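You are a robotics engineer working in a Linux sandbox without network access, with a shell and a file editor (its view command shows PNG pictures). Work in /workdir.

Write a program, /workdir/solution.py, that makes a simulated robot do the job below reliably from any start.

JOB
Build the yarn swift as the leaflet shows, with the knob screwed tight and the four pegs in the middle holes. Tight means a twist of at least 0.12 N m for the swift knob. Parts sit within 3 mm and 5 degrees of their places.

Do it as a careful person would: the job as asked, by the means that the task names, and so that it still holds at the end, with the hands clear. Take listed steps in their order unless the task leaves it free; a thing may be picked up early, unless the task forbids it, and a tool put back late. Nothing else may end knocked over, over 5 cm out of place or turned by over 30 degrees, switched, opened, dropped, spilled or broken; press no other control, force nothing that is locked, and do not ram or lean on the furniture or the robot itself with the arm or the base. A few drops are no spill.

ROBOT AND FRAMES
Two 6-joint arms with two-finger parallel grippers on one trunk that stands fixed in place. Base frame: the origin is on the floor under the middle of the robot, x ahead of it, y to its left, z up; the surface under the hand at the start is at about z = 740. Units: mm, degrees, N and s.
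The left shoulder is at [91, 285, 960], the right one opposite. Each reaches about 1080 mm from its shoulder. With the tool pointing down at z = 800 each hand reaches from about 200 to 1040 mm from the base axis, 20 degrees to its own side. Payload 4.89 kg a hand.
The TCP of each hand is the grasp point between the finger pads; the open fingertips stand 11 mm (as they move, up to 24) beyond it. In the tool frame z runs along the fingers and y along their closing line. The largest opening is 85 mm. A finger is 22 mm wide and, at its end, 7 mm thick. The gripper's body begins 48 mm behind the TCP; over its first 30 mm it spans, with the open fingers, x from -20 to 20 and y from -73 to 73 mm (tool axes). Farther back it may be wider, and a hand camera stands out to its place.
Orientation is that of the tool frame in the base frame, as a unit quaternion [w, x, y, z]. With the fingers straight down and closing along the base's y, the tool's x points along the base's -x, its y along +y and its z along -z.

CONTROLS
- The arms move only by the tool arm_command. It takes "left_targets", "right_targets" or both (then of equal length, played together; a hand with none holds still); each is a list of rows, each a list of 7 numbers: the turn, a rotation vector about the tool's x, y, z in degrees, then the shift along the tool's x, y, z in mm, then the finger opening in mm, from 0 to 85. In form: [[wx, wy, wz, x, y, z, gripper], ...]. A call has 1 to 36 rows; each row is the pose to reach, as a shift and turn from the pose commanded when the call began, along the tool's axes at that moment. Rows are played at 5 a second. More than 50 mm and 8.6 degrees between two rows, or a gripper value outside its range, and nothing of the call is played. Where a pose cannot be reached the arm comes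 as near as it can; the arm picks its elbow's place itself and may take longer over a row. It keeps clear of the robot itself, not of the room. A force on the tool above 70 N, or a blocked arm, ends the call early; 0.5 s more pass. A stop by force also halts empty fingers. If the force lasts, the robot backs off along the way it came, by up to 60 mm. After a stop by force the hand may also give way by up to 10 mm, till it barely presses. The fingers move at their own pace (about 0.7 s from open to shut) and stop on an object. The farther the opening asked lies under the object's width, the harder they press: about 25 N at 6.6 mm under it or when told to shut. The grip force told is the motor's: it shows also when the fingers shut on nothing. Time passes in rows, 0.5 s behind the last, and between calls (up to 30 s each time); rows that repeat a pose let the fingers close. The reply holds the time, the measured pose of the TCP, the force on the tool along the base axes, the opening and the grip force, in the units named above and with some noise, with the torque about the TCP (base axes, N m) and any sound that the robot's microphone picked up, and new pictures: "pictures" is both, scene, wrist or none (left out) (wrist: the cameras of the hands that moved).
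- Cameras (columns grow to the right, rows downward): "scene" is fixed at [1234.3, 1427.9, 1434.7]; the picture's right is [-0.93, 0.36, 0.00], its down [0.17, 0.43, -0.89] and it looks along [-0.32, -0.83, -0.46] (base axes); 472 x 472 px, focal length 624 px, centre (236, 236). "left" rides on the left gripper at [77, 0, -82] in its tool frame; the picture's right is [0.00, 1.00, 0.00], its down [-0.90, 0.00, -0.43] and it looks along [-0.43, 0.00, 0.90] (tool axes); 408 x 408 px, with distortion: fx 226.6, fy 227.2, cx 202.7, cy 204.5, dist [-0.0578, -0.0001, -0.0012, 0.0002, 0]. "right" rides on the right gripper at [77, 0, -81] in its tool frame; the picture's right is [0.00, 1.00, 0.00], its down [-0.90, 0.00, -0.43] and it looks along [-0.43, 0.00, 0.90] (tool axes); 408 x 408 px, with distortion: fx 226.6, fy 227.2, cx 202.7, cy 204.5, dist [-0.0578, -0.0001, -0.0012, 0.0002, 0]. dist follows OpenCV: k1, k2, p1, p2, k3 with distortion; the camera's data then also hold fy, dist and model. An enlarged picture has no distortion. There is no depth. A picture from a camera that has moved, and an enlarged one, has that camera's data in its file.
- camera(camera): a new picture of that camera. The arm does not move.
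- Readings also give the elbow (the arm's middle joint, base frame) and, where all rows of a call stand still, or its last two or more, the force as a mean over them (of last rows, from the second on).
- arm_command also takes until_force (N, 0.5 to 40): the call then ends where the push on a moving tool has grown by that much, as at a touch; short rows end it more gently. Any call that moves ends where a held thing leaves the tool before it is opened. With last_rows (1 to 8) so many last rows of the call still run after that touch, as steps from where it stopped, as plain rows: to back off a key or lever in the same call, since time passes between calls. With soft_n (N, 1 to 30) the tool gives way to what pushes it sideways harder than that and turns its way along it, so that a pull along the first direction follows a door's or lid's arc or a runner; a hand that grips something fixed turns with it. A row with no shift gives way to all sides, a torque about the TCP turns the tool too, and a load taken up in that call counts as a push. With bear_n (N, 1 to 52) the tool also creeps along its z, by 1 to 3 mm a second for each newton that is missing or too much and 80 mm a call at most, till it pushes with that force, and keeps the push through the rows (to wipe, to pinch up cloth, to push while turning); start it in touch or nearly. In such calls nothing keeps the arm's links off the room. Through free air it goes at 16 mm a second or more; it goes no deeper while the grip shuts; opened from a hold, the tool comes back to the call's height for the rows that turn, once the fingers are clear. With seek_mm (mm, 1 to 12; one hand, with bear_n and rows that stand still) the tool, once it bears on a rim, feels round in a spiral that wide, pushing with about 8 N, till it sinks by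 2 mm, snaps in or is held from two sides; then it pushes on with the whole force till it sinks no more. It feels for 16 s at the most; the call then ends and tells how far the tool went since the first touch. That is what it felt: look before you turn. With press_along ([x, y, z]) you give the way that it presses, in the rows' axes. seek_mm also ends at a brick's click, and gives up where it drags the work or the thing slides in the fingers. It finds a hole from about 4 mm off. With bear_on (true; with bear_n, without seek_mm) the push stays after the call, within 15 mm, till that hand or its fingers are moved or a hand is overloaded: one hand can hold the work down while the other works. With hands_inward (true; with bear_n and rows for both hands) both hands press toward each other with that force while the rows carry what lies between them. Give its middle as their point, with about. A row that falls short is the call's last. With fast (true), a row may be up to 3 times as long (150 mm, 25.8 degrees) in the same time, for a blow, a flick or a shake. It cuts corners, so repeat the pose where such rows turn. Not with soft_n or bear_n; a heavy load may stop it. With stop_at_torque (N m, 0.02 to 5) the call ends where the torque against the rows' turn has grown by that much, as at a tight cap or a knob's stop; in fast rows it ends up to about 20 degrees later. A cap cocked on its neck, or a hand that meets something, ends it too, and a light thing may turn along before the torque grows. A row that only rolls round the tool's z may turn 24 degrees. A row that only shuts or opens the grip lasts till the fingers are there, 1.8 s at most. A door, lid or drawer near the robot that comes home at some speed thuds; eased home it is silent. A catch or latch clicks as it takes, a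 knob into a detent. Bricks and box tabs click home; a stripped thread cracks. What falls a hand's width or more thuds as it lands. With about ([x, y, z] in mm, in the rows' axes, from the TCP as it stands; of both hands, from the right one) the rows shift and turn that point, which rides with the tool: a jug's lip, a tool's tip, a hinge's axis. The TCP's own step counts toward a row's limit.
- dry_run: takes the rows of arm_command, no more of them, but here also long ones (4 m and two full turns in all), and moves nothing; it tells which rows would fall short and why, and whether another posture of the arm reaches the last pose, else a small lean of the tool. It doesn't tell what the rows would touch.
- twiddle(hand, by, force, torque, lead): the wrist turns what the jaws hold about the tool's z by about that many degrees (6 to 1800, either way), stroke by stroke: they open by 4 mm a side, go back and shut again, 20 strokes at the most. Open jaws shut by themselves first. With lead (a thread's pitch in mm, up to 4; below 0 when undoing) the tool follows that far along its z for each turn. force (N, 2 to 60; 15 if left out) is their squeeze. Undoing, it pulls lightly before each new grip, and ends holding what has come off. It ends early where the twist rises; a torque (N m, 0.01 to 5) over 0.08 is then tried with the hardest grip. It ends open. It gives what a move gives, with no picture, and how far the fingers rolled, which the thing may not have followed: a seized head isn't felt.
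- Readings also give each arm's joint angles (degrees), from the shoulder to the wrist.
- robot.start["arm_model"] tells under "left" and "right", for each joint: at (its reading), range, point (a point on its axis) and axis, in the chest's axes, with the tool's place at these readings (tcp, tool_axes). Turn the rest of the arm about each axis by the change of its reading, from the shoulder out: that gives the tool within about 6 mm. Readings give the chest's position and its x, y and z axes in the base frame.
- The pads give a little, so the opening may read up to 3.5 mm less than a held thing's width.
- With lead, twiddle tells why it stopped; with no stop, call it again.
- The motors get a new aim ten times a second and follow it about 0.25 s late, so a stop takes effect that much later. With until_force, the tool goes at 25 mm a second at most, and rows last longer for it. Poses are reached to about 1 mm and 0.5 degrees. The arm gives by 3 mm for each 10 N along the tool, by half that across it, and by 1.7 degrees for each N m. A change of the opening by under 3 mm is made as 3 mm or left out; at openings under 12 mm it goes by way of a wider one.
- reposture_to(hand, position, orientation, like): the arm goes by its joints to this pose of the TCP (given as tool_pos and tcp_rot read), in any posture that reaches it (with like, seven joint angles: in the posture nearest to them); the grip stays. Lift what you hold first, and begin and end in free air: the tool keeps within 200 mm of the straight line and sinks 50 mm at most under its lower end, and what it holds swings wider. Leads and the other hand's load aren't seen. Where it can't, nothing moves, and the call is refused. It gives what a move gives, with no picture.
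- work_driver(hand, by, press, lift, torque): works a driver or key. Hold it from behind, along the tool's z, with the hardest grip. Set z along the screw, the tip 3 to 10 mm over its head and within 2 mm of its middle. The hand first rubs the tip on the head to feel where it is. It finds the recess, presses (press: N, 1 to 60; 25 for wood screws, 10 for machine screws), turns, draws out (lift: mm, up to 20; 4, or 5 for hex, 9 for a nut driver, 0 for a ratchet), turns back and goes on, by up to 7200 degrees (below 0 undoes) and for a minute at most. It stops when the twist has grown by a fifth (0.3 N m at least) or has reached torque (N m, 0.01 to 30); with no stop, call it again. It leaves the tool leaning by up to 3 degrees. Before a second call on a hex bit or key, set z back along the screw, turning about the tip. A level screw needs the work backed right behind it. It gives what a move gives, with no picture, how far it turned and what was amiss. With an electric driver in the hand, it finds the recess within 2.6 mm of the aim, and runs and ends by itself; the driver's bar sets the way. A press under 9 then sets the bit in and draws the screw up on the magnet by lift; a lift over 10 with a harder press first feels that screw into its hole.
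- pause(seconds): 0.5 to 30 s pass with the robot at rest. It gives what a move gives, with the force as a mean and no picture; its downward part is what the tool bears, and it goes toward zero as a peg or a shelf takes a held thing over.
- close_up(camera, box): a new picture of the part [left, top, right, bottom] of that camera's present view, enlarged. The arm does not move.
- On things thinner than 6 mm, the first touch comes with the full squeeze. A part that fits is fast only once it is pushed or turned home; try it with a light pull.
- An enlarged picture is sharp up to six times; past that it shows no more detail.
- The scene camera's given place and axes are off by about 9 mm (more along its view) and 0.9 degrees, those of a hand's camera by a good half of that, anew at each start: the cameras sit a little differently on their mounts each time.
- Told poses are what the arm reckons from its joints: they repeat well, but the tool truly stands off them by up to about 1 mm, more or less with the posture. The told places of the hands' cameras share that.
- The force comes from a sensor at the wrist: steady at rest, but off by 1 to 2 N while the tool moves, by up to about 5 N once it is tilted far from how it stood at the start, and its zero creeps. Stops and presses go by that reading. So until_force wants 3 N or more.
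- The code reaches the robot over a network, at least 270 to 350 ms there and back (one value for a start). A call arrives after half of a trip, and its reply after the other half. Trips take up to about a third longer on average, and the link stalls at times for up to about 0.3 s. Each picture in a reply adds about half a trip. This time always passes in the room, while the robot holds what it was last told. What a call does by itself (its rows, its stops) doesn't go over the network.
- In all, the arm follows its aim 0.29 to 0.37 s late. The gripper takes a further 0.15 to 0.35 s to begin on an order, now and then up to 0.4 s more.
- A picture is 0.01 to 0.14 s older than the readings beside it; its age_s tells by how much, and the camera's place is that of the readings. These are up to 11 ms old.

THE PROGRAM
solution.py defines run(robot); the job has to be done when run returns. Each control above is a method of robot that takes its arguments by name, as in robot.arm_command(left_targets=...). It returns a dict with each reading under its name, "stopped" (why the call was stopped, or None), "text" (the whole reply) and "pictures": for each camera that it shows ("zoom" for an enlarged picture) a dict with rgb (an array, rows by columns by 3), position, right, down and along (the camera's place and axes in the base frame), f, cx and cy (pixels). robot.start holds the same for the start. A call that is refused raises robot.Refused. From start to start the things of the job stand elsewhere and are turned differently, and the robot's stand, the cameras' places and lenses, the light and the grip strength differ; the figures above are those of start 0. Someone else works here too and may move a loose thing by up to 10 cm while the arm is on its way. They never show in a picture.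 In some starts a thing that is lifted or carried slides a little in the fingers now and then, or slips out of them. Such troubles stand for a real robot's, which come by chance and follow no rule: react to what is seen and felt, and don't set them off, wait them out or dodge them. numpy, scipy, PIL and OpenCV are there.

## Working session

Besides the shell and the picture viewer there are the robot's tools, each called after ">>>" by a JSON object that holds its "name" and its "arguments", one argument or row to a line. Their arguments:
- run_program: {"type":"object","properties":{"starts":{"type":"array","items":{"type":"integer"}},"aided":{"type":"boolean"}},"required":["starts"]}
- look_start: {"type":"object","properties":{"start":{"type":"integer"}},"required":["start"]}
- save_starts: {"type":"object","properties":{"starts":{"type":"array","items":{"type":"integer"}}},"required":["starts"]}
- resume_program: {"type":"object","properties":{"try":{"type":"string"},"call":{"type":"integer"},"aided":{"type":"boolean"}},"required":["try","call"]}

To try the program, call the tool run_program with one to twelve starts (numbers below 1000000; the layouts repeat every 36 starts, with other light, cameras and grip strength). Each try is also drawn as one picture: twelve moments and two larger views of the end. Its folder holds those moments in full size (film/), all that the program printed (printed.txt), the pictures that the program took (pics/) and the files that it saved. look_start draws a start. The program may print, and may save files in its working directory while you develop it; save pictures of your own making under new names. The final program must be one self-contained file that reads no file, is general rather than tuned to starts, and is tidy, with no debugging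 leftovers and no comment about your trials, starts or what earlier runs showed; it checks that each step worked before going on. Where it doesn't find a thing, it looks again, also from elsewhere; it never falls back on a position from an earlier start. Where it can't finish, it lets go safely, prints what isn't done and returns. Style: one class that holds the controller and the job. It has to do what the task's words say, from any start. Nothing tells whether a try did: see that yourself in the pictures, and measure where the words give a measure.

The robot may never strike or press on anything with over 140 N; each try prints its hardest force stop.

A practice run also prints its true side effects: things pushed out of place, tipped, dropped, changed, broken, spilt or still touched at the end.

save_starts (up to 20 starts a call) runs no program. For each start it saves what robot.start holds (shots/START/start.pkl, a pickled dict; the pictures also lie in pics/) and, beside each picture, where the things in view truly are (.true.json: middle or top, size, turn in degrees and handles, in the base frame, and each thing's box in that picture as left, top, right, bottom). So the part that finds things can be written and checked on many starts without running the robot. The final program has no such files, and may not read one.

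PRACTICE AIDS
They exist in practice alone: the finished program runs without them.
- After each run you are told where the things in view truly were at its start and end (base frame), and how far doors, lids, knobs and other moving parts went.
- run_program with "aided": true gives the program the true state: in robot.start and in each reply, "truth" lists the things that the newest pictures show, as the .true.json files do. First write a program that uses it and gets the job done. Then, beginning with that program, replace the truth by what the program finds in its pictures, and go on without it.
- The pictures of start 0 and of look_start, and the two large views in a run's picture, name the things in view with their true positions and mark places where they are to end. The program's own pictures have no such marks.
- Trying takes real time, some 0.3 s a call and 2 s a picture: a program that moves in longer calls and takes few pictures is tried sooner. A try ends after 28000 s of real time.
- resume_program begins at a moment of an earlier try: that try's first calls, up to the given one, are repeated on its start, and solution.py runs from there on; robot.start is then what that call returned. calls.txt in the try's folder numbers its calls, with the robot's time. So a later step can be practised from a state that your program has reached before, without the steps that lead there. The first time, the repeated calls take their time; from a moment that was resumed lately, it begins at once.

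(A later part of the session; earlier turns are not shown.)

```bash
cd /workdir && grep -n "    def " src/d_job.py src/c_move.py | cut -c1-150
```

```text
src/d_job.py:4:    def look_down(self, point, height=400, side=1):
src/d_job.py:21:    def sweep(self):
src/d_job.py:26:    def overviews(self, last=None, height=380):
src/d_job.py:36:    def take_stock(self, pic):
src/d_job.py:50:    def on_support(self, pic, thing, within):
src/d_job.py:58:    def base_on_table(self, pic):
src/d_job.py:62:    def find_base(self):
src/d_job.py:70:    def find_swift(self):
src/d_job.py:80:    def arms_on_seat(self, pic):
src/d_job.py:85:    def note_swift(self, p, turn=0):
src/d_job.py:92:    def note_arm(self, arm):
src/d_job.py:98:    def hole(self, kind, side):
src/d_job.py:103:    def note_leaflet(self, pic):
src/d_job.py:118:    def get_bearings(self):
src/d_job.py:141:    def over_pegs(self):
src/d_job.py:145:    def sight_in(self):
src/d_job.py:167:    def reconcile(self, sightings):
src/d_job.py:169:        def misfit(x):
src/d_job.py:183:    def beside_the_cross(self):
src/d_job.py:187:    def site_cost(self, centre):
src/d_job.py:194:    def make_room(self):
src/d_job.py:234:    def fetch_disc(self, kind):
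src/d_job.py:246:    def take_disc(self, disc, first):
src/d_job.py:278:    def find_disc(self, kind):
src/d_job.py:298:    def loose_arms(self, pic):
src/d_job.py:308:    def find_arm_on_edge(self, first, flat):
src/d_job.py:321:    def find_arm(self, kind):
src/d_job.py:353:    def arm_hold(self, arm, side, offset, roll, lean):
src/d_job.py:364:    def in_reach(self, arm):
src/d_job.py:367:    def best_arm_hold(self, arm, offsets, rolls, leans, points=None):
src/d_job.py:373:    def take_arm(self, arm, hold):
src/d_job.py:391:    def fetch_arm(self, kind):
src/d_job.py:417:    def arm_distance(self, arm, other):
src/d_job.py:421:    def shifted(self, arm, across, along, turn=0):
src/d_job.py:427:    def nearer_place(self, arm, ground):
src/d_job.py:439:    def free_place(self, arm, wanted=None):
src/d_job.py:462:    def shift_arm(self, arm, place):
src/d_job.py:480:    def holding_arm(self, middle, attitude):
src/d_job.py:484:    def lay_flat(self, arm, kind):
src/d_job.py:499:    def turn_over(self):
src/d_job.py:504:        def left(roll, back=0):
src/d_job.py:508:        def right(back=0):
src/d_job.py:532:    def check_load(self, pic):
src/d_job.py:549:    def fit_built_arms(self, pic):
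src/d_job.py:553:    def check_spindle(self, pic):
src/d_job.py:571:    def line_up(self, yaws):
src/d_job.py:599:    def slide_on(self):
src/d_job.py:616:    def height_on_spindle(self, kind):
src/d_job.py:628:    def along_arms(self):
src/d_job.py:634:    def go_over_spindle(self, height):
src/d_job.py:641:    def fit_disc(self, kind, again):
src/d_job.py:661:    def note_built(self, kind, R=np.eye(3)):
src/d_job.py:665:    def cross_costs(self, centre, yaws, mate=None):
src/d_job.py:690:    def turn_for_mate(self):
src/d_job.py:699:    def arm_ways(self):
src/d_job.py:706:    def arm_is_on(self, kind):
src/d_job.py:720:    def fit_arm(self, kind, again):
src/d_job.py:738:    def start_knob(self):
src/d_job.py:749:    def screw_knob(self, again):
src/d_job.py:782:    def peg_lean(self, hole):
src/d_job.py:792:    def fetch_peg(self, lean):
src/d_job.py:822:    def measure_fallen(self, thing, first):
src/d_job.py:841:    def find_fallen_peg(self):
src/d_job.py:857:    def side_hold(self, thing, station, side, angle, turn=0):
src/d_job.py:871:    def best_side_hold(self, thing, manners, points):
src/d_job.py:881:    def take_from_side(self, thing, hold):
src/d_job.py:892:    def open_mat(self, thing):
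src/d_job.py:903:    def set_aside(self, spots, handy=lambda place: True):
src/d_job.py:919:    def pushes(self, thing, body, on_table):
src/d_job.py:938:    def swing_arms(self, turn):
src/d_job.py:943:        def swung(p, attitude, angle):
src/d_job.py:962:    def turn_cross(self, thing):
src/d_job.py:973:    def drag(self, disc, on_table):
src/d_job.py:993:    def slide(self, disc, on_table):
src/d_job.py:1016:    def reach_in(self, p, attitude, gap=0):
src/d_job.py:1023:    def nudge(self, thing):
src/d_job.py:1047:    def right_disc(self, disc):
src/d_job.py:1063:    def fetch_fallen_peg(self, lean):
src/d_job.py:1085:    def check_peg(self, pic):
src/d_job.py:1089:        def trial(peg, slide=0, roll=0, pitch=0):
src/d_job.py:1094:        def along(image, peg, station, steps):
src/d_job.py:1101:        def crown(peg):
src/d_job.py:1105:        def merit(peg):
src/d_job.py:1118:    def aim_peg(self, hole):
src/d_job.py:1145:    def lower_peg(self, point, yaw, hover=9):
src/d_job.py:1155:    def insert_peg(self, hole, yaw, slid):
src/d_job.py:1168:    def peg_stands(self, pic, hole):
src/d_job.py:1178:    def fit_peg(self, count, again):
src/d_job.py:1201:    def empty_holes(self):
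src/d_job.py:1206:    def attempt(self, name, step):
src/d_job.py:1222:    def draw_back(self):
src/d_job.py:1230:    def build(self):
src/d_job.py:1243:    def withdraw(self, again):
src/c_move.py:4:    def pose(self):
src/c_move.py:8:    def gap(self):
src/c_move.py:11:    def attitude(self):
src/c_move.py:17:    def pan(self, point):
src/c_move.py:22:    def wrist(self, p, attitude):
src/c_move.py:29:    def reach(self, p, attitude):
src/c_move.py:37:    def posture(self, p, attitude, spare=0):
src/c_move.py:45:    def command(self, rows, **options):
src/c_move.py:63:    def grips(self, kind):
src/c_move.py:68:    def move(self, p=None, attitude=None, pace=40, rest=2, **options):
src/c_move.py:86:    def lift(self, height, **options):
src/c_move.py:89:    def settle(self, p, attitude):
src/c_move.py:97:    def set_fingers(self, opening):
src/c_move.py:102:    def move_right(self, p, attitude, opening):
src/c_move.py:113:    def park_right_hand(self):
src/c_move.py:116:    def cloud(self, thing):
src/c_move.py:129:    def obstacles(self, *besides):
src/c_move.py:136:    def box_distance(points, box):
src/c_move.py:140:    def clearance(self, p, attitude, gap, points, load=None):
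src/c_move.py:163:    def nearer(self, p, pull):
src/c_move.py:169:    def route(self, p, attitude):
src/c_move.py:193:    def poses_along(stops):
src/c_move.py:199:    def travel(self, p, attitude):
src/c_move.py:211:    def setback(self, words):
src/c_move.py:216:    def awkwardness(self, p, attitude, gap, points, headroom):
src/c_move.py:225:    def best_pose(self, offers, gap, points, headroom):
src/c_move.py:239:    def best_hold(self, offers, width, gap, points):
src/c_move.py:244:    def carrying(self, p, yaw):
src/c_move.py:250:    def take(self, thing, p, attitude, short=4):
src/c_move.py:273:    def release(self, back=45):
src/c_move.py:281:    def put_down(self, p, attitude):
src/c_move.py:292:    def put_back(self):
src/c_move.py:296:    def draw_out(self):
src/c_move.py:300:        def room(way):
```

```bash
cd /workdir && sed -n 1,530p src/d_job.py
```

```text
    # ------------------------------------------------------------------ looking about

    def look_down(self, point, height=400, side=1):
        """A picture from straight over a point, or from as near to that as the arm gets."""
        point = np.array([max(point[0], self.shoulder[0] + 300), point[1], self.table + height])
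        inward = self.heading(self.bearing(self.shoulder - point))
        for pull in sorted(range(-150, 900, 15), key=abs):
            for twist in (135, 150):
                attitude = np.array([self.pan(point) + side * twist, 0, 25])
                eye = point + pull * inward + 0.2 * height * self.heading(attitude[0])
                p = eye - self.axes(attitude) @ self.EYE
                attitude = self.posture(p, attitude, 5)
                if attitude is not None:
                    self.travel(p, attitude)
                    if not self.held:
                        self.set_fingers(85)
                    return self.look()
        raise RuntimeError('the arm cannot get over the table')

    def sweep(self):
        """Places from which the camera covers the table in front of the left arm."""
        rows = ((470, -25), (690, -8), (900, 8), (830, -28), (620, -48), (600, 22), (900, 28))
        return [self.shoulder + far * self.heading(way) for far, way in rows]

    def overviews(self, last=None, height=380):
        """Pictures over the place where a thing was last seen, then round it, then of the whole table."""
        if last is not None:
            yield self.look_down(last.p, height)
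            yield self.look_down(last.p, 410, -1)
            for way in (0, 120, 240):
                yield self.look_down(last.p + 140 * self.heading(self.pan(last.p) + way + 60))
        for point in self.sweep():
            yield self.look_down(point)

    def take_stock(self, pic):
        """Notes the small parts that a picture shows. Returns the pegs in their board among them."""
        for kind in self.DISCS:
            if kind not in self.built:
                for disc in self.spot_discs(pic, kind)[:1]:
                    if disc.match > 0.75:
                        self.loose[kind] = self.on_support(pic, disc, 15)
        others = [(self.base, 90)] * bool(self.base) + [(peg, 45) for peg in self.seated.values()]
        found = [peg for peg in self.spot_pegs(pic) if all(self.apart(peg, other) > far for other, far in others)]
        missed = [peg for peg in self.pegs if all(self.apart(peg, other) > 25 for other in found)]
        left = 4 - len(self.seated)
        self.pegs = found[:left] + (missed if len(found) < left else [])
        return found[:left]

    def on_support(self, pic, thing, within):
        """The thing moved along its line of sight onto the nearest thing that it can lie on."""
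        height = self.SIZE[thing.kind][2] * UP
        z = min((self.table + s for s in self.SUPPORTS), key=lambda z: abs(z - thing.p[2]))
        if abs(z - thing.p[2]) > within or self.tilt(thing) > 1:
            return thing
        return self.thing(thing.kind, self.at_height(pic, thing.p + height, z + height[2]) - height, thing.R)

    def base_on_table(self, pic):
        base = self.spot_base(pic)
        return base and self.thing('base', self.at_height(pic, base.p + 25 * UP, self.table + 25) - 25 * UP)

    def find_base(self):
        for pic in self.overviews(self.base):
            base = self.base_on_table(pic)
            if base:
                self.note_swift(base.p)
                return pic
        raise RuntimeError('the base is nowhere to be seen')

    def find_swift(self):
        """Finds the base again, with the arms that are on it."""
        if 'lower arm' in self.built:
            for pic in self.overviews(self.base):
                arms = self.arms_on_seat(pic)
                if arms:
                    self.note_arm(min(arms, key=lambda arm: self.apart(arm, self.base)))
                    return
        self.find_base()

    def arms_on_seat(self, pic):
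        seat = self.table + self.SEAT['lower arm']
        arms = self.spot_arms(self.past(pic, self.seated.values()), seat)
        return [arm for arm in arms if abs(arm.p[2] - seat) < 4.5 and self.tilt(arm) < 3]

    def note_swift(self, p, turn=0):
        """Notes that the spindle stands at p, and that all on it has turned."""
        for thing in (self.base, *self.built.values()):
            thing.p, thing.R = np.r_[p[:2], thing.p[2]], self.turned(turn) @ thing.R
        for hole, peg in self.seated.items():
            peg.p = self.hole(*hole) + self.SHOULDER * UP

    def note_arm(self, arm):
        """Takes a new sighting of one of the arms on the spindle."""
        period = 90 if 'upper arm' in self.built else 180
        turn = self.bearing(self.built['lower arm'].R.T @ arm.R[:, 0])
        self.note_swift(arm.p, (turn + period / 2) % period - period / 2)

    def hole(self, kind, side):
        """The mouth of an arm's middle hole."""
        arm = self.built[kind]
        return arm.p + arm.R @ [135 * side, 0, 18]

    def note_leaflet(self, pic):
        """Marks the leaflet, which leans back from its foot, as something to keep clear of."""
        ground = self.ground(pic)
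        paper = ground.pale & (np.linalg.norm(ground.grid - self.base.p, axis=2) > 100)
        paper = ndimage.binary_fill_holes(ndimage.binary_closing(paper, iterations=3))
        paper = ndimage.binary_opening(paper, iterations=5)
        for thing in self.pegs + list(self.loose.values()):
            labels = ndimage.label(paper)[0]
            near = np.linalg.norm((ground.grid - thing.p)[..., :2], axis=2) < 30
            paper &= ~np.isin(labels, labels[near])
        rise = np.minimum(1.5 * 3 * ndimage.distance_transform_edt(~ground.bare), 260)
        self.leaflet = (ground.grid + rise[..., None] * UP)[::4, ::4][paper[::4, ::4]]

    # ------------------------------------------------------------------ step 1: bearings

    def get_bearings(self):
        """Clears the right hand away, finds the parts, and sights the camera in on the base."""
        self.park_right_hand()
        self.mount = np.zeros(6)
        survey = []
        for point in self.sweep():
            survey.append(self.look_down(point))
            self.base = self.base_on_table(survey[-1]) or self.base
            self.take_stock(survey[-1])
            if self.base and len(survey) >= 3:
                break
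        if not self.base:
            raise RuntimeError('the base is nowhere to be seen')
        self.sight_in()
        for pic in survey:
            self.take_stock(pic)
            for arm in self.spot_arms(pic, self.table + 9):
                self.loose.setdefault('lower arm', self.thing('lower arm', arm.p, arm.R))
        self.note_leaflet(self.look_down(self.base.p))
        for pic in itertools.islice(self.over_pegs(), 4):
            if len(self.take_stock(pic)) == 4:
                break

    def over_pegs(self):
        """Pictures over the pegs in their board, then round them, then of the whole table."""
        return self.overviews(self.thing('peg', np.mean([peg.p for peg in self.pegs], 0)) if self.pegs else None, 360)

    def sight_in(self):
        """Works out how the camera sits on its mount from five views of base and spindle."""
        sightings, points = [], self.obstacles()
        pan = self.pan(self.base.p)
        for back, height, yaw, lean in ((0, 130, 150, 30), (25, 200, 80, 0), (0, 120, 0, 0),
                                        (45, 160, -70, 0), (60, 190, 20, -20)):
            offers = [(more + abs(turn), self.base.p + (height + more) * UP - (back + more) * self.heading(pan),
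                       (pan + yaw + turn, 0, lean)) for more in (0, 20, 40, 60) for turn in (0, -20, 20)]
            choice = self.best_pose(offers, 85, points, 0)
            if choice:
                self.travel(*choice)
                pic = self.look()
                base = self.spot_base(pic)
                if base:
                    sightings.append((pic, self.enlarge(pic, base.p + 76 * UP, 24), base.p))
        if len(sightings) < 4:
            raise RuntimeError('the base cannot be made out')
        base = self.reconcile(sightings)
        if base.pieces < 8 or abs(base.p[2] - self.table) > 12:
            raise RuntimeError('the views of the base do not agree')
        self.mount, self.table, self.base = base.mount, base.p[2], self.thing('base', base.p)

    def reconcile(self, sightings):
        """The one base, and the camera's mount, that explain sightings (picture, close-up, apparent place)."""
        def misfit(x):
            gaps = [x[2:] / [4, 6, 6, 12, 1, 1, 1] - [self.table / 4, 0, 0, 0, 0, 0, 0]]
            for pic, _, place in sightings:
                (eye, axes), (told, told_axes) = self.camera(pic, x[3:]), self.camera(pic)
                gaps.append((axes @ (x[:3] - eye) - told_axes @ (place - told)) / [0.5, 0.5, 1.5])
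            return np.concatenate(gaps)

        x = least_squares(misfit, np.r_[self.base.p, self.mount], loss='soft_l1').x
        views = [view for pic, close, _ in sightings for view in ((pic, 'base'), (close, 'spindle'))]
        self.mount = x[3:]
        base = self.fit(views[::2], self.thing('base', x[:3]), (5, 5, 3, 0, 0, 0), 4, calibrate=True)
        self.mount = base.mount
        return self.fit(views, base, (5, 5, 3, 0, 0, 0), 2.5, calibrate=True) if base.match > 0.6 else base

    def beside_the_cross(self):
        """Points on the things that will still stand about once the arms are on the spindle."""
        return self.obstacles(self.base, *self.built.values(), *map(self.loose.get, ('bush', *self.ARMS)))

    def site_cost(self, centre):
        """How awkward it would be to build the swift with its spindle here."""
        points = self.beside_the_cross()
        turning = max(self.awkwardness(centre + 110 * UP, (self.pan(centre) + twist, 0, 0), 60, points, 90)
                      for twist in range(-150, 151, 50))
        return turning if np.isinf(turning) else turning + min(self.cross_costs(centre, range(0, 360, 10)))

    def make_room(self):
        """Slides the base by its spindle to a better place nearby, if it stands in an awkward one."""
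        here = self.site_cost(self.base.p)
        if here < self.AWKWARD:
            return
        ground = self.ground(self.look_down(self.base.p))
        own = np.linalg.norm(ground.grid - self.base.p, axis=2) < 100
        room = self.depth_in(ground, ~ground.covered | own)
        shifts = [far * self.heading(way) for far in (20, 40, 65, 90, 120) for way in range(0, 360, 30)]
        sites = [(self.site_cost(self.base.p + shift) + np.linalg.norm(shift) / 6, shift)
                 for shift in shifts if min(room(self.base.p + np.outer([0.5, 1], shift))) > 84]
        cost, shift = min(sites, key=lambda site: site[0], default=(np.inf, None))
        if cost >= here:
            return
        self.put_back()
        self.find_base()
        top, offers = self.base.p + 70 * UP, []
        for yaw, lean in itertools.product(range(0, 360, 15), (0, 20, 40)):
            offers.append((lean / 5, top - 12 * self.axes((yaw, 0, lean))[:, 2], (yaw, 0, lean)))
        choice = self.best_pose(offers, 34, self.obstacles(self.base, *self.built.values()), 45)
        if not choice:
            raise RuntimeError('the base is out of reach')
        p, attitude = choice
        self.set_fingers(34)
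        self.travel(p + 45 * UP, attitude)
        if not self.check_spindle(self.look()):
            raise RuntimeError('the spindle cannot be made out')
        self.take(self.thing('spindle', self.base.p), p + self.base.p + 70 * UP - top, attitude)
        try:
            self.move(self.pose()[0] + shift + 1.5 * UP, pace=4, until_force=15)
        finally:
            self.held = None
            self.set_fingers(34)
            self.lift(45, pace=20)
            self.loose.pop('spindle', None)
        self.base.p = self.base.p + shift
        self.note_leaflet(self.find_base())

    # ------------------------------------------------------------------ fetching parts

    def fetch_disc(self, kind):
        """Finds the bush, collar or knob, stands it up if it has fallen over, and takes it from above."""
        for _ in range(5):
            disc, pic = self.find_disc(kind)
            if self.tilt(disc) > 1:
                self.right_disc(disc)
            else:
                self.take_disc(disc, pic)
            if self.held:
                return
        raise RuntimeError(f'the {kind} cannot be picked up')

    def take_disc(self, disc, first):
        kind, offers = disc.kind, []
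        _, width, height = self.SIZE[kind]
        ahead = max(21 - height, 7)    # leaning pads hold a thin part only with their low corner
        for yaw, lean in itertools.product(range(0, 360, 10), (0, 15, 30)):
            R = self.axes((yaw, 0, lean))
            sink = 1.5 + max(height - 16, 0) + 11 * np.sin(np.radians(lean))
            p = disc.p + sink * UP - self.fingertip(width) * R[:, 2] + ahead * R[:, 2] * [1, 1, 0]
            hidden = self.behind_pegs(p + 45 * UP + R @ self.EYE, disc.p + self.ring(width / 2, height)).mean()
            if hidden < 0.55:
                offers.append((2 * lean + 30 * hidden, p, (yaw, 0, lean)))
        choice = self.best_hold(offers, width, width + 16, self.obstacles(disc))
        if not choice:
            self.nudge(disc)
            return
        p, attitude = choice
        aslant = kind == 'knob' and attitude[2] > 0    # the knob can be turned only if it is held square
        spots = self.open_mat(disc) if aslant else None
        self.set_fingers(width + 16)
        self.travel(p + 45 * UP, attitude)
        close = self.enlarge(self.look(), disc.p + height * UP, width / 2 + 12)
        near = self.fit([(close, kind)], disc, (5, 5, 3, 0, 0, 0), 10)
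        if near.match < 0.7:
            raise self.setback(f'the {kind} is no longer where it was')
        both = self.fit([(first, kind), (close, kind)], near, (5, 5, 5, 0, 0, 0), 2)
        near = self.on_support(close, both if both.match > 0.6 else near, 3)
        near = self.fit([(close, kind)], near, (2, 2, 0, 0, 0, 0), 2)
        self.take(near, p + near.p - disc.p, attitude)
        self.lift(35, pace=15, rest=0)
        if aslant:
            self.set_aside(spots)

    def find_disc(self, kind):
        """The bush, collar or knob, and the close-up that showed it."""
        _, width, height = self.SIZE[kind]
        for pic in self.overviews(self.loose.get(kind), 330):
            self.take_stock(pic)
            for disc in self.disc_guesses(pic, kind):
                close = self.enlarge(pic, disc.p + height * UP, width)
                flat = self.fit([(close, kind)], disc, (5, 5, 10, 0, 0, 0), 4)
                if kind == 'knob' or flat.match < 0.78:
                    fallen = self.fit_fallen_disc(close, disc)
                    if self.tilt(fallen) > 8 and fallen.match > max(0.65, flat.match * (self.tilt(fallen) < 135)):
                        fallen = self.measure_fallen(fallen, close)
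                        if fallen:
                            return fallen, close
                        break
                if flat.match >= 0.78 and -12 < flat.p[2] - self.table < 85:
                    self.loose[kind] = self.on_support(close, flat, 6)
                    return self.loose[kind], close
        raise RuntimeError(f'the {kind} is nowhere to be seen')

    def loose_arms(self, pic):
        """The arms that lie about more or less flat, each named for the side that its notch is on."""
        seat, arms = self.thing('arm', self.base.p + self.SEAT['lower arm'] * UP), []
        for arm in self.spot_arms(pic, self.table + 9) + self.spot_arms(pic, seat.p[2]):
            if 'lower arm' not in self.built or self.apart(arm, seat) > 8 or arm.p[2] > seat.p[2] + 4.5:
                if all(self.apart(arm, other) > 15 for other in arms):
                    arm.kind = self.notch_side(pic, arm)
                    arms.append(self.on_support(pic, arm, 4.5))
        return arms

    def find_arm_on_edge(self, first, flat):
        """An arm that a picture shows on its edge, measured from another side too; or None."""
        flat = flat + [self.built[kind] for kind in self.ARMS if kind in self.built]
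        for arm in self.spot_arms_on_edge(first):
            if all(self.apart(arm, other) > 25 for other in flat):
                away = np.copysign(60, (arm.p - first['position']) @ arm.R[:, 1])
                pic = self.look_down(arm.p + away * arm.R[:, 1], 330)
                arm = self.fit([(first, arm.kind), (pic, arm.kind)], arm, (8, 8, 8, 0, 3, 3), 8)
                if arm.match > 0.6 and arm.p[2] > self.table - 12:
                    if all(self.apart(arm, other) > 25 for other in self.loose_arms(pic)):
                        return self.notch_to_the_left(pic, arm)
        return None

    def find_arm(self, kind):
        """Notes the loose arms. Returns the one to deal with, what it is meant to be, and the last picture.

        That is an 'arm on edge' if there is one, and a mere 'arm' if it lies the wrong way up.
        """
        mate = self.ARMS[kind == 'lower arm']
        count, arms = 2 - (mate in self.built), []
        for odd in {'arm', 'arm on edge'} & set(self.loose):
            self.loose[mate if kind in self.loose and count == 2 else kind] = self.loose.pop(odd)
        last = self.loose.get(kind)
        for pic in self.overviews(last):
            seen = self.loose_arms(pic)
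            arms = seen + [arm for arm in arms if all(self.apart(arm, other) > 15 for other in seen)]
            arms.sort(key=lambda arm: (arm.kind != kind, self.apart(arm, last or self.base)))
            if len(arms) >= count and arms[0].kind != kind:
                pic = self.look_down(arms[0].p, 330, -1)
                arms[0].kind = kind if self.notch_side(pic, arms[0]) == kind else 'arm'
            found = bool(arms) and arms[0].kind != mate
            if count == 2 and len(arms) > found:
                self.loose[mate] = self.thing(mate, arms[-1].p, arms[-1].R)
            if found:
                self.loose.pop(kind, None)
                self.loose[arms[0].kind] = arms[0]
            on_edge = len(arms) < count and self.find_arm_on_edge(pic, arms)
            if on_edge:
                self.loose.pop(mate if found else kind, None)
                self.loose[on_edge.kind] = on_edge
                return on_edge, mate if found else kind, pic
            if found:
                return arms[0], kind, pic
        raise RuntimeError(f'the {kind} is nowhere to be seen')

    def arm_hold(self, arm, side, offset, roll, lean):
        """The pose of the hand on an arm, offset from its middle, the fingers pointing to that."""
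        _, width, height = self.SIZE[arm.kind]
        R = self.axes((90 + 90 * side, roll, lean))
        tips = np.vstack([self.corners([(-11, 11), (-gap / 2 - 7, gap / 2 + 7), [self.fingertip(gap)]])
                          for gap in (width, width + 14)])
        rise = -(tips @ R[2]).min() - 8
        way = side * arm.R[:, 0]
        return (arm.p + arm.R @ ([-offset * side, 0, height - 9] + R[:, 2] * rise / R[2, 2]),
                np.array([self.bearing(way) + 180, roll, lean + np.degrees(np.arcsin(way[2]))]))

    def in_reach(self, arm):
        return any(self.posture(*self.arm_hold(arm, side, 34, 0, 30), spare=22) is not None for side in (1, -1))

    def best_arm_hold(self, arm, offsets, rolls, leans, points=None):
        manners = itertools.product((1, -1), offsets, rolls, leans)
        offers = [(m[1] / 15 + 2 * abs(m[2]) + (m[3] - 30) / 3, *self.arm_hold(arm, *m), m) for m in manners]
        points = self.obstacles(arm) if points is None else points
        return self.best_pose(offers, self.SIZE[arm.kind][1] + 14, points, 45)

    def take_arm(self, arm, hold):
        p, attitude, manner = hold
        lies_flat = arm.p[2] < self.table + 21 and self.tilt(arm) < 1
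        self.set_fingers(self.SIZE[arm.kind][1] + 14)
        self.travel(p + 45 * UP, attitude)
        views = [(self.look(), arm.kind)]
        near = self.fit(views, arm, (5, 5, 4, 0, 0 if lies_flat else 3, 2), 10)
        if lies_flat and abs(near.p[2] - arm.p[2]) < 3:
            near.p[2] = arm.p[2]
        if near.match < 0.8:
            near = max(near, self.fit(views, arm, (5, 5, 4, 10, 3, 2), 10), key=lambda fit: fit.match)
        if near.match < 0.4 if arm.kind == 'arm on edge' else near.pieces < 3:
            raise self.setback(f'the {arm.kind} is no longer where it was')
        # An arm that lies aslant rolls level between the pads.
        near = self.arm_along(arm.kind, self.middle(near), near.R[:, 0])
        p, exact = self.arm_hold(near, *manner)
        self.take(near, p, attitude + (exact - attitude + 180) % 360 - 180, short=10)

    def fetch_arm(self, kind):
        """Picks an arm up beside its notch, having laid it better first if the hand cannot get there."""
        for _ in range(5):
            arm, meant, pic = self.find_arm(kind)
            if arm.kind == 'arm on edge':
                self.lay_flat(arm, meant)
                continue
            hold = self.best_arm_hold(arm, [34], [0], (30, 35))
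            if hold:
                self.take_arm(arm, hold)
                self.lift(40, pace=12, rest=0)
                if arm.kind == kind:
                    return
                self.turn_over()
                self.put_back()
                continue
            place = None if self.in_reach(arm) else self.nearer_place(arm, self.ground(pic))
            other = self.loose.get(self.ARMS[kind == 'lower arm'])
            if not place:
                self.shift_arm(arm, self.free_place(arm))
            elif other and self.arm_distance(place, other) < 25:
                self.shift_arm(other, self.free_place(other, place))
            else:
                self.shift_arm(arm, place)
        raise RuntimeError(f'the {kind} cannot be brought into reach')

    def arm_distance(self, arm, other):
        edges = other.p + self.corners([np.linspace(-190, 190, 39), (-16, 16), [9]]) @ other.R.T
        return self.box_distance((edges - arm.p) @ arm.R, ((-190, 190), (-16, 16), (-99, 99)))

    def shifted(self, arm, across, along, turn=0):
        """The arm moved toward the robot, across its length and along it, and laid level."""
        R = self.turned(self.bearing(arm.R[:, 0]))
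        toward = np.sign(R.T @ (self.shoulder - arm.p))
        return self.thing(arm.kind, arm.p + R @ ([along, across, 0] * toward), self.turned(turn) @ R)

    def nearer_place(self, arm, ground):
        """The nearest place on the same surface where the arm can be taken by its middle, or None."""
        on_board = arm.p[2] > self.table + 4
        surface = ground.grid[ground.covered if on_board else ground.bare]
        for across, along in sorted(itertools.product(range(0, 161, 10), range(0, 101, 10)), key=np.linalg.norm):
            place = self.shifted(arm, across, along)
            if (across or along) and self.in_reach(place):
                under = abs((surface - place.p) @ place.R)
                if not across or ((under[:, 0] < 60) & (under[:, 1] < 20)).sum() > 0.85 * 120 * 40 / 9:
                    return place
        return None

    def free_place(self, arm, wanted=None):
        """Bare table where an arm can wait, in reach and out of the way of the place wanted."""
        ground = self.ground(self.look_down((arm.p + self.base.p) / 2, 420))
        free, bare = self.depth_in(ground, ~ground.covered), self.depth_in(ground, ground.bare)
        stations = np.linspace(-190, 190, 39)
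        places = []
        for across, along, turn in itertools.product(range(-240, 241, 8), range(-180, 181, 20),
                                                     (0, -6, 6, -12, 12, -30, 30, -60, 60, 90)):
            place = self.shifted(arm, across, along, turn)
            place.p[2] = self.table
            line = place.p + np.outer(stations, place.R[:, 0])
            room = (free(line) - np.where(abs(stations) < 95, 34, 16)).min()
            if room > 2 and bare(line[11:-11]).min() > 12:
                from_base = min(np.linalg.norm(line - self.base.p, axis=1).min(), 200)
                cost = 0.05 * (abs(along) + abs(across)) + 0.3 * abs(turn) - 5 * min(room, 14) - 0.3 * from_base
                places.append((cost, place))
        others = self.obstacles(arm)
        for _, place in sorted(places, key=lambda place: place[0]):
            if self.in_reach(place) and (not wanted or self.arm_distance(place, wanted) > 30):
                if self.best_arm_hold(place, [34], [0], (30, 35), others):
                    return place
        raise RuntimeError(f'there is no room to lay the {arm.kind} aside')

    def shift_arm(self, arm, place):
        """Carries an arm to a place; one that can only be held by its end is slid there."""
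        hold = self.best_arm_hold(arm, (34, 55, 75), range(-8, 9, 2), (30, 35))
        if hold:
            self.take_arm(arm, hold)
            self.lift(30, pace=12, rest=0)
            side, *manner = hold[2]
            ends = [self.arm_hold(place, way, *manner) for way in (side, -side)]
            self.put_down(*min(ends, key=lambda end: max(self.awkwardness(*end, 46, self.obstacles(), 30), 20)))
            return
        hold = self.best_arm_hold(arm, (75, 110, 150, 170), range(-20, 21, 2), (30, 40))
        if not hold:
            self.nudge(arm)
            return
        self.take_arm(arm, hold)
        self.move(self.pose()[0] + (place.p - arm.p) * [1, 1, 0] + UP, pace=5, until_force=12)
        self.loose[arm.kind] = self.thing(arm.kind, np.r_[self.release().p[:2], place.p[2]], arm.R)

    def holding_arm(self, middle, attitude):
        """The pose of the hand in which the held arm has its middle at this point."""
        return middle - self.axes(attitude) @ self.middle(self.held), np.array(attitude, float)

    def lay_flat(self, arm, kind):
        """Tips an arm that lies on its edge over on to bare table, so that its notch is as this kind has it."""
        hold = self.best_arm_hold(arm, (45, 65, 85), range(-12, 13, 4), (30, 35))
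        if not hold:
            self.nudge(arm)
            return
        place = self.free_place(arm)
        self.take_arm(arm, hold)
        self.lift(30, pace=12, rest=0)
        side, _, _, lean = hold[2]
        roll = 42 * side * (1 if kind == 'upper arm' else -1)
        way = self.bearing(place.R[:, 0])
        ends = [self.holding_arm(place.p + 18 * UP, (way + yaw, roll, lean)) for yaw in (0, 180)]
        self.put_down(*min(ends, key=lambda end: self.awkwardness(*end, 18, self.obstacles(), 30)))

    def turn_over(self):
        """Turns the held arm upside down: the right hand takes it, and the two hands change sides."""
        middle = self.shoulder * [1, 0, 0] + [500, 0, self.table + 250]
        load, lean, roll = self.held, self.carrying(UP, 0)[1][2], 35

        def left(roll, back=0):
            p, attitude = self.holding_arm(middle, (90, roll, lean))
            return p - back * self.axes(attitude)[:, 2], attitude

        def right(back=0):
            return middle - [0, 48, 0] - (14 + back) * self.axes((90, roll, -20))[:, 2], (90, roll, -20)

        way = [left(-55), left(-55, 110), left(35, 110), left(35, 30), left(35)]
        self.travel(*way[0])
        try:
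            there = [self.move_right(*right(back), 50) for back in (120, 30, 0)][-1]
            if not (there and self.move_right(*right(), 0) and 13 < self.reading['right_finger_gap'] < 22):
                raise RuntimeError('the right hand does not get hold of the arm')
            self.held, roll = None, -55
            self.set_fingers(60)
            self.move(*way[1])
            self.move_right(*right(), 0)
            for pose in way[2:]:
                self.move(*pose)
            self.held = load
            self.set_fingers(0)
        finally:
            self.move_right(*right(), 50)
            self.move_right(*right(120), 50)
            self.park_right_hand()

    # ------------------------------------------------------------------ steps 2 to 6: the spindle
```

```bash
cd /workdir && cat src/c_move.py
```

```text
    # ------------------------------------------------------------------ moving

    def pose(self):
        w, x, y, z = self.reading['left_tcp_rot']
        return np.array(self.reading['left_tool_pos'], float), Rotation.from_quat([x, y, z, w]).as_matrix()

    def gap(self):
        return self.reading['left_finger_gap']

    def attitude(self):
        yaw, roll, lean = Rotation.from_matrix(self.pose()[1] * [-1, 1, -1]).as_euler('ZXY', degrees=True)
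        joints = self.reading['left_joint angles']
        wound = joints[6] - joints[0]
        return np.array([wound + (yaw - wound + 180) % 360 - 180, roll, lean])

    def pan(self, point):
        """The way the arm points when its wrist is over this point."""
        way = (point - self.shoulder)[:2]
        return self.bearing(way) + np.degrees(np.arcsin(134 / max(np.linalg.norm(way), 140)))

    def wrist(self, p, attitude):
        """The middle of the first wrist joint for a pose of the hand, and the way the arm points."""
        along = self.axes(attitude)[:, 2]
        pan = self.pan(p - 242 * along)
        link = np.cross(along, self.heading(pan + 90))
        return p - 242 * along - 100 * link / np.linalg.norm(link), pan

    def reach(self, p, attitude):
        """How much farther the arm could stretch, or fold, from this pose."""
        wrist, pan = self.wrist(p, attitude)
        out, up = (wrist - self.shoulder) @ self.heading(pan), wrist[2] - self.shoulder[2]
        fold = np.hypot(out, max(up, 0)) + min(up + 20, 0) / 2 - 160
        swing = np.linalg.norm((p - 242 * self.axes(attitude)[:, 2] - self.shoulder)[:2]) - 185
        return min(811 - np.hypot(out, up), fold, swing)

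    def posture(self, p, attitude, spare=0):
        """The attitude with its yaw wound into the wrist's range; None if the pose is out of reach."""
        pan = self.wrist(p, attitude)[1]
        twist = (attitude[0] - pan + 180) % 360 - 180
        if abs(twist) > 163 or self.reach(p, attitude) < spare:
            return None
        return np.array([pan + twist, attitude[1], attitude[2]])

    def command(self, rows, **options):
        """Plays rows of (turn, shift). True if the touch asked for ended them."""
        targets = [[*map(float, row), self.opening] for row in rows]
        self.reading = self.robot.arm_command(left_targets=targets, **options)
        stopped = self.reading['stopped']
        touched = bool(stopped) and 'as was asked' in stopped
        if self.held and stopped and not touched:
            self.reading = self.robot.pause(seconds=1.5)
        if self.held and not self.grips(self.held.kind):
            lost, self.held = self.in_hand(), None
            self.reading = self.robot.pause(seconds=1.5)
            self.loose[lost.kind] = self.thing(lost.kind, np.r_[lost.p[:2], self.table],
                                               self.turned(self.bearing(lost.R[:, 0])))
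            raise RuntimeError(f'the {lost.kind} has left the fingers')
        if stopped and not touched and 'seek_mm' not in options:
            raise RuntimeError(f'the arm was stopped: {stopped}')
        return touched

    def grips(self, kind):
        width = self.SIZE[kind][1]
        least = (0.8 if width > 20 else 0.55) * width
        return self.reading['left_grasp_force'] > 5 and least < self.gap() < width + 4

    def move(self, p=None, attitude=None, pace=40, rest=2, **options):
        """A straight move; pace is the longest row. True if the touch asked for ended it."""
        (p0, R0), a0 = self.pose(), self.attitude()
        shift = np.zeros(3) if p is None else p - p0
        turn = np.zeros(3) if attitude is None else attitude - a0
        count = int(max(np.linalg.norm(shift) / pace, abs(turn).sum() / 8)) + 1
        parts = (np.arange(count) + 0.5) / count if count > 2 else np.arange(1, count) / count
        way = [(p0 + k * shift, self.axes(a0 + k * turn)) for k in [*parts, 1]]
        while way:
            piece, way = way[:21], way[21:]
            rows = [[*Rotation.from_matrix(R0.T @ R).as_rotvec(degrees=True), *R0.T @ (q - p0)] for q, R in piece]
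            if self.command(rows + rows[-1:] * (0 if way else rest), **options):
                return True
            p0, R0 = piece[-1]
            if np.linalg.norm(self.pose()[0] - p0) > 15:
                raise self.setback('the hand does not get where it should')
        return False

    def lift(self, height, **options):
        return self.move(self.pose()[0] + height * UP, **options)

    def settle(self, p, attitude):
        """Goes to a pose in free air and takes out what the arm misses it by."""
        self.move(p, attitude, pace=25)
        if np.linalg.norm(self.pose()[0] - p) > 0.4:
            self.move(p, attitude)
        if np.linalg.norm(self.pose()[0] - p) > 3:
            raise self.setback('the hand does not get where it should')

    def set_fingers(self, opening):
        if opening == 0 or abs(opening - self.gap()) > 2:
            self.opening = float(opening)
            self.command(np.zeros((3, 6)))

    def move_right(self, p, attitude, opening):
        """A straight move of the right hand, which else only waits. True if it got there."""
        w, x, y, z = self.reading['right_tcp_rot']
        back = Rotation.from_quat([x, y, z, w]).inv()
        turn = (back * Rotation.from_matrix(self.axes(attitude))).as_rotvec(degrees=True)
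        shift = back.apply(p - self.reading['right_tool_pos'])
        count = int(max(np.linalg.norm(shift) / 25, np.linalg.norm(turn) / 7)) + 1
        rows = [[*map(float, np.r_[turn, shift] * min(k / count, 1)), opening] for k in range(1, count + 5)]
        self.reading = self.robot.arm_command(right_targets=rows)
        return np.linalg.norm(p - self.reading['right_tool_pos']) < 5

    def park_right_hand(self):
        self.move_right(self.shoulder * [1, -1, 1] + [320, 0, 120], (0, 0, 0), 85)

    def cloud(self, thing):
        """Points on a thing's surface."""
        length, width, height = self.SIZE[thing.kind]
        if thing.kind == 'peg':
            points = np.vstack([self.ring(9, z, count=6) for z in np.arange(8, -self.SHOULDER, -10)])
        elif 'arm' in thing.kind:
            points = self.corners([np.linspace(-190, 190, 48), (-width / 2, 0, width / 2), (0, height)])
        else:
            points = np.vstack([self.ring(k * length / 2, height, count=length // 3) for k in (0.5, 1)])
        if thing.kind == 'base':
            points = np.vstack([points, self.ring(76, 12), np.outer(np.arange(40, self.SPINDLE + 1, 8), UP)])
        return thing.p + points @ thing.R.T

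    def obstacles(self, *besides):
        """Points on all that is known to stand about."""
        things = (self.base, *self.built.values(), *self.loose.values(), *self.pegs, *self.seated.values())
        clouds = [self.cloud(thing) for thing in things if thing and all(thing is not other for other in besides)]
        return np.vstack([self.leaflet, *self.bumps, *clouds])

    @staticmethod
    def box_distance(points, box):
        low, high = np.array(box, float).T
        return np.linalg.norm(np.maximum(np.maximum(low - points, points - high), 0), axis=1).min(initial=1e3)

    def clearance(self, p, attitude, gap, points, load=None):
        """How near the hand and wrist, and the load if one is given, come to the points and the table."""
        R = self.axes(attitude)
        half, tip = gap / 2, self.fingertip(gap)
        knuckles = min(half + 53, 73)
        body = [((-20, 20), (-knuckles, knuckles), (-105, -45)), ((-39, 39), (0, 39), (-300, -90)),
                ((-54, 0), (0, 17), (-120, -84)), ((0, 98), (0, 16), (-125, -79))]
        fingers = [((-11, 11), (half, half + 8), (tip - 39, tip)), ((-11, 11), (half, half + 14), (tip - 39, tip - 6)),
                   ((-16, 16), (half, half + 26), (tip - 55, tip - 33))]
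        local = (points[np.linalg.norm(points - p, axis=1) < 330] - p) @ R
        folded = np.column_stack([local[:, 0], abs(local[:, 1]), local[:, 2]])
        room = min(self.box_distance(folded, box) for box in body + fingers)
        room = min(room, p[2] - self.table - 5 + min((self.corners(box) @ R[2]).min() for box in body))
        wrist, pan = self.wrist(p, attitude)
        if wrist[2] < self.table + 260:
            axle = ((0, 0), (0, 140), (0, 0))
            room = min(room, self.box_distance((points - wrist) @ self.turned(pan), axle) - 62)
        if load:
            lowest = p[2] + ((load.p + self.corners(self.box(load.kind)) @ load.R.T) @ R[2]).min()
            room = min(room, self.box_distance((local - load.p) @ load.R, self.box(load.kind)),
                       max(lowest - self.table - 15, 8))
        return room

    def nearer(self, p, pull):
        """The point drawn toward the shoulder, if it lies far out, where the arm cannot rise high."""
        inward = (self.shoulder - p) * [1, 1, 0]
        far = np.linalg.norm(inward)
        return p + inward / far * np.clip(far - 600, 0, pull)

    def route(self, p, attitude):
        """Poses on the shortest way up, across and down that stays in reach and clear of everything.

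        A load rather goes higher than nearer to the robot, where the table ends.
        """
        p0, a0, points = self.pose()[0], self.attitude(), self.obstacles()
        heights, best = range(0, 241, 30), (-np.inf, None)
        ways = itertools.product(heights, heights, (0, 50, 100, 200))
        for rise, fall, pull in sorted(ways, key=lambda way: np.dot(way, (1, 1, 4 if self.held else 1))):
            start, end = p0 + rise * UP, p + fall * UP
            stops = [(start, a0), (self.nearer(start, pull), a0), (self.nearer(end, pull), attitude), (end, attitude)]
            room = 15
            for q, a in self.poses_along(stops):
                room = min(room, self.clearance(q, a, self.gap(), points, self.held))
                room -= 100 * (self.reach(q, a) < min(self.reach(p0, a0), 0) - 3)
                if room <= best[0]:
                    break
            else:
                best = room, stops
                if room >= 15:
                    break
        return best[1] + [(p, attitude)]

    @staticmethod
    def poses_along(stops):
        for (p0, a0), (p1, a1) in zip(stops, stops[1:]):
            count = int(max(np.linalg.norm(p1 - p0) / 15, abs(a1 - a0).sum() / 5)) + 1
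            for k in np.linspace(0, 1, count):
                yield p0 + k * (p1 - p0), a0 + k * (a1 - a0)

    def travel(self, p, attitude):
        """Goes to a pose by a clear route. Where it comes down close by something, it feels its way."""
        last = self.pose()[0], self.attitude()
        close = self.clearance(p, attitude, self.gap(), self.obstacles()) < 25
        for q, a in self.route(p, attitude):
            there = np.array_equal(q, p)
            feel = dict(until_force=12) if there and close and q[2] < last[0][2] - 10 else {}
            if np.linalg.norm(q - last[0]) > 1 or abs(a - last[1]).max() > 0.5:
                if self.move(q, a, pace=5 if feel else 35 if self.held else 45, rest=2 * there, **feel):
                    raise self.setback('the hand met something on its way down')
            last = q, a

    def setback(self, words):
        """The error for a failure in the present pose, which later tries will rather not take."""
        self.setbacks.append((self.pose()[0], self.attitude()))
        return RuntimeError(words)

    def awkwardness(self, p, attitude, gap, points, headroom):
        """What speaks against a pose: little reach to spare, little room. Infinite if it cannot be done."""
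        if self.posture(p, attitude) is None or self.reach(p + headroom * UP, attitude) < 0:
            return np.inf
        room = self.clearance(p, attitude, gap, points)
        if room <= 0:
            return np.inf
        return max(12 - self.reach(p, attitude), 0) / 6 + 1.5 * max(14 - room, 0) + 50 * (room < 3)

    def best_pose(self, offers, gap, points, headroom):
        """Of offers (cost, place, attitude, ...) the cheapest that is in reach and has room, or None."""
        best, least, yaw = None, np.inf, self.attitude()[0]
        for cost, p, attitude, *rest in offers:
            attitude = self.posture(p, attitude) if cost < least else None
            if attitude is not None:
                cost += abs(attitude[0] - yaw) / 90 + self.awkwardness(p, attitude, gap, points, headroom)
                failures = sum(np.linalg.norm((p - q)[:2]) < 15 and abs(attitude - a).sum() < 25
                               for q, a in self.setbacks)
                cost += 20 * failures
                if cost < least and failures < 3:
                    best, least = (p, attitude, *rest), cost
        return best

    def best_hold(self, offers, width, gap, points):
        """The best of offers for taking a thing of this width, with nothing else between the pads."""
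        free = [offer for offer in offers if self.clearance(*offer[1:3], width, points) > 0]
        return self.best_pose(free, gap, points, 45)

    def carrying(self, p, yaw):
        """The pose of the hand, turned to yaw, in which the load stands upright at p."""
        up = self.held.R[:, 2]
        attitude = np.array([yaw, np.degrees(np.arcsin(up[1])), np.degrees(np.arctan2(up[0], -up[2]))])
        return p - self.axes(attitude) @ self.held.p, attitude

    def take(self, thing, p, attitude, short=4):
        """From just over a thing: goes down round it, or so much short of that, shuts, and notes how it lies."""
        self.settle(np.r_[p[:2], self.pose()[0][2]], attitude)
        if self.move(p, attitude, pace=5, until_force=5):
            if self.pose()[0][2] > p[2] + short:
                tips = self.corners([(-6, 6), (-self.gap() / 2 - 4, self.gap() / 2 + 4), [self.fingertip(self.gap())]])
                self.bumps.append(self.pose()[0] + tips @ self.pose()[1].T)
                raise self.setback(f'the fingers met something beside the {thing.kind}')
            self.lift(1)
        self.set_fingers(0)
        if not self.grips(thing.kind):
            self.set_fingers(self.SIZE[thing.kind][1] + 16)
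            raise self.setback(f'the fingers missed the {thing.kind}')
        self.note_in_hand(thing)
        # The pads centre the thing and square it to themselves.
        middle = self.held.p + self.held.R[:, 2] * self.SIZE[thing.kind][2] / 2
        up = self.held.R[:, 2] * [1, 0, 1]
        up /= np.linalg.norm(up)
        self.held.R = np.column_stack([np.cross([0, -1, 0], up), [0, -1, 0], up])
        self.held.p = middle * [1, 0, 1] - up * self.SIZE[thing.kind][2] / 2
        self.taken_at = self.pose()[0], self.attitude()
        self.loose.pop(thing.kind, None)

    def release(self, back=45):
        """Opens a little and draws the fingers off the thing, which is returned as it was left."""
        thing, self.held = self.in_hand(), None
        self.set_fingers(self.SIZE[thing.kind][1] + 14)
        p, R = self.pose()
        self.move(p + back * np.cross(R[:, 1], np.cross(UP, R[:, 1])), pace=20)
        return thing

    def put_down(self, p, attitude):
        """Sets the load down where the hand, in this pose, has it on its support."""
        attitude = self.posture(p, attitude, -10)
        if attitude is None:
            raise RuntimeError(f'the place for the {self.held.kind} is out of reach')
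        self.travel(p + 30 * UP, attitude)
        self.settle(p + 22 * UP, attitude)
        self.lift(-50, pace=3, until_force=4)
        thing = self.release()
        self.loose[thing.kind] = thing

    def put_back(self):
        if self.held:
            self.put_down(*self.taken_at)

    def draw_out(self):
        """Lifts the load, after sliding it out from under whatever is over it."""
        p, attitude, points = self.pose()[0] + 2 * UP, self.attitude(), self.obstacles()

        def room(way):
            stops = [(p + way / 8, attitude), (p + way, attitude), (p + way + 70 * UP, attitude)]
            return min(min(self.clearance(q, a, self.gap(), points, self.held), self.reach(q, a) + 8, 6)
                       for q, a in self.poses_along(stops))

        ways = [np.zeros(3)] + [far * self.heading(way) for far in (25, 50, 90, 140) for way in range(0, 360, 30)]
        way = max(ways, key=lambda way: room(way) - np.linalg.norm(way) / 100)
        if way.any():
            self.lift(2, rest=0)
            self.move(p + way, pace=6, until_force=8)
        self.lift(40, pace=6, until_force=10)
```

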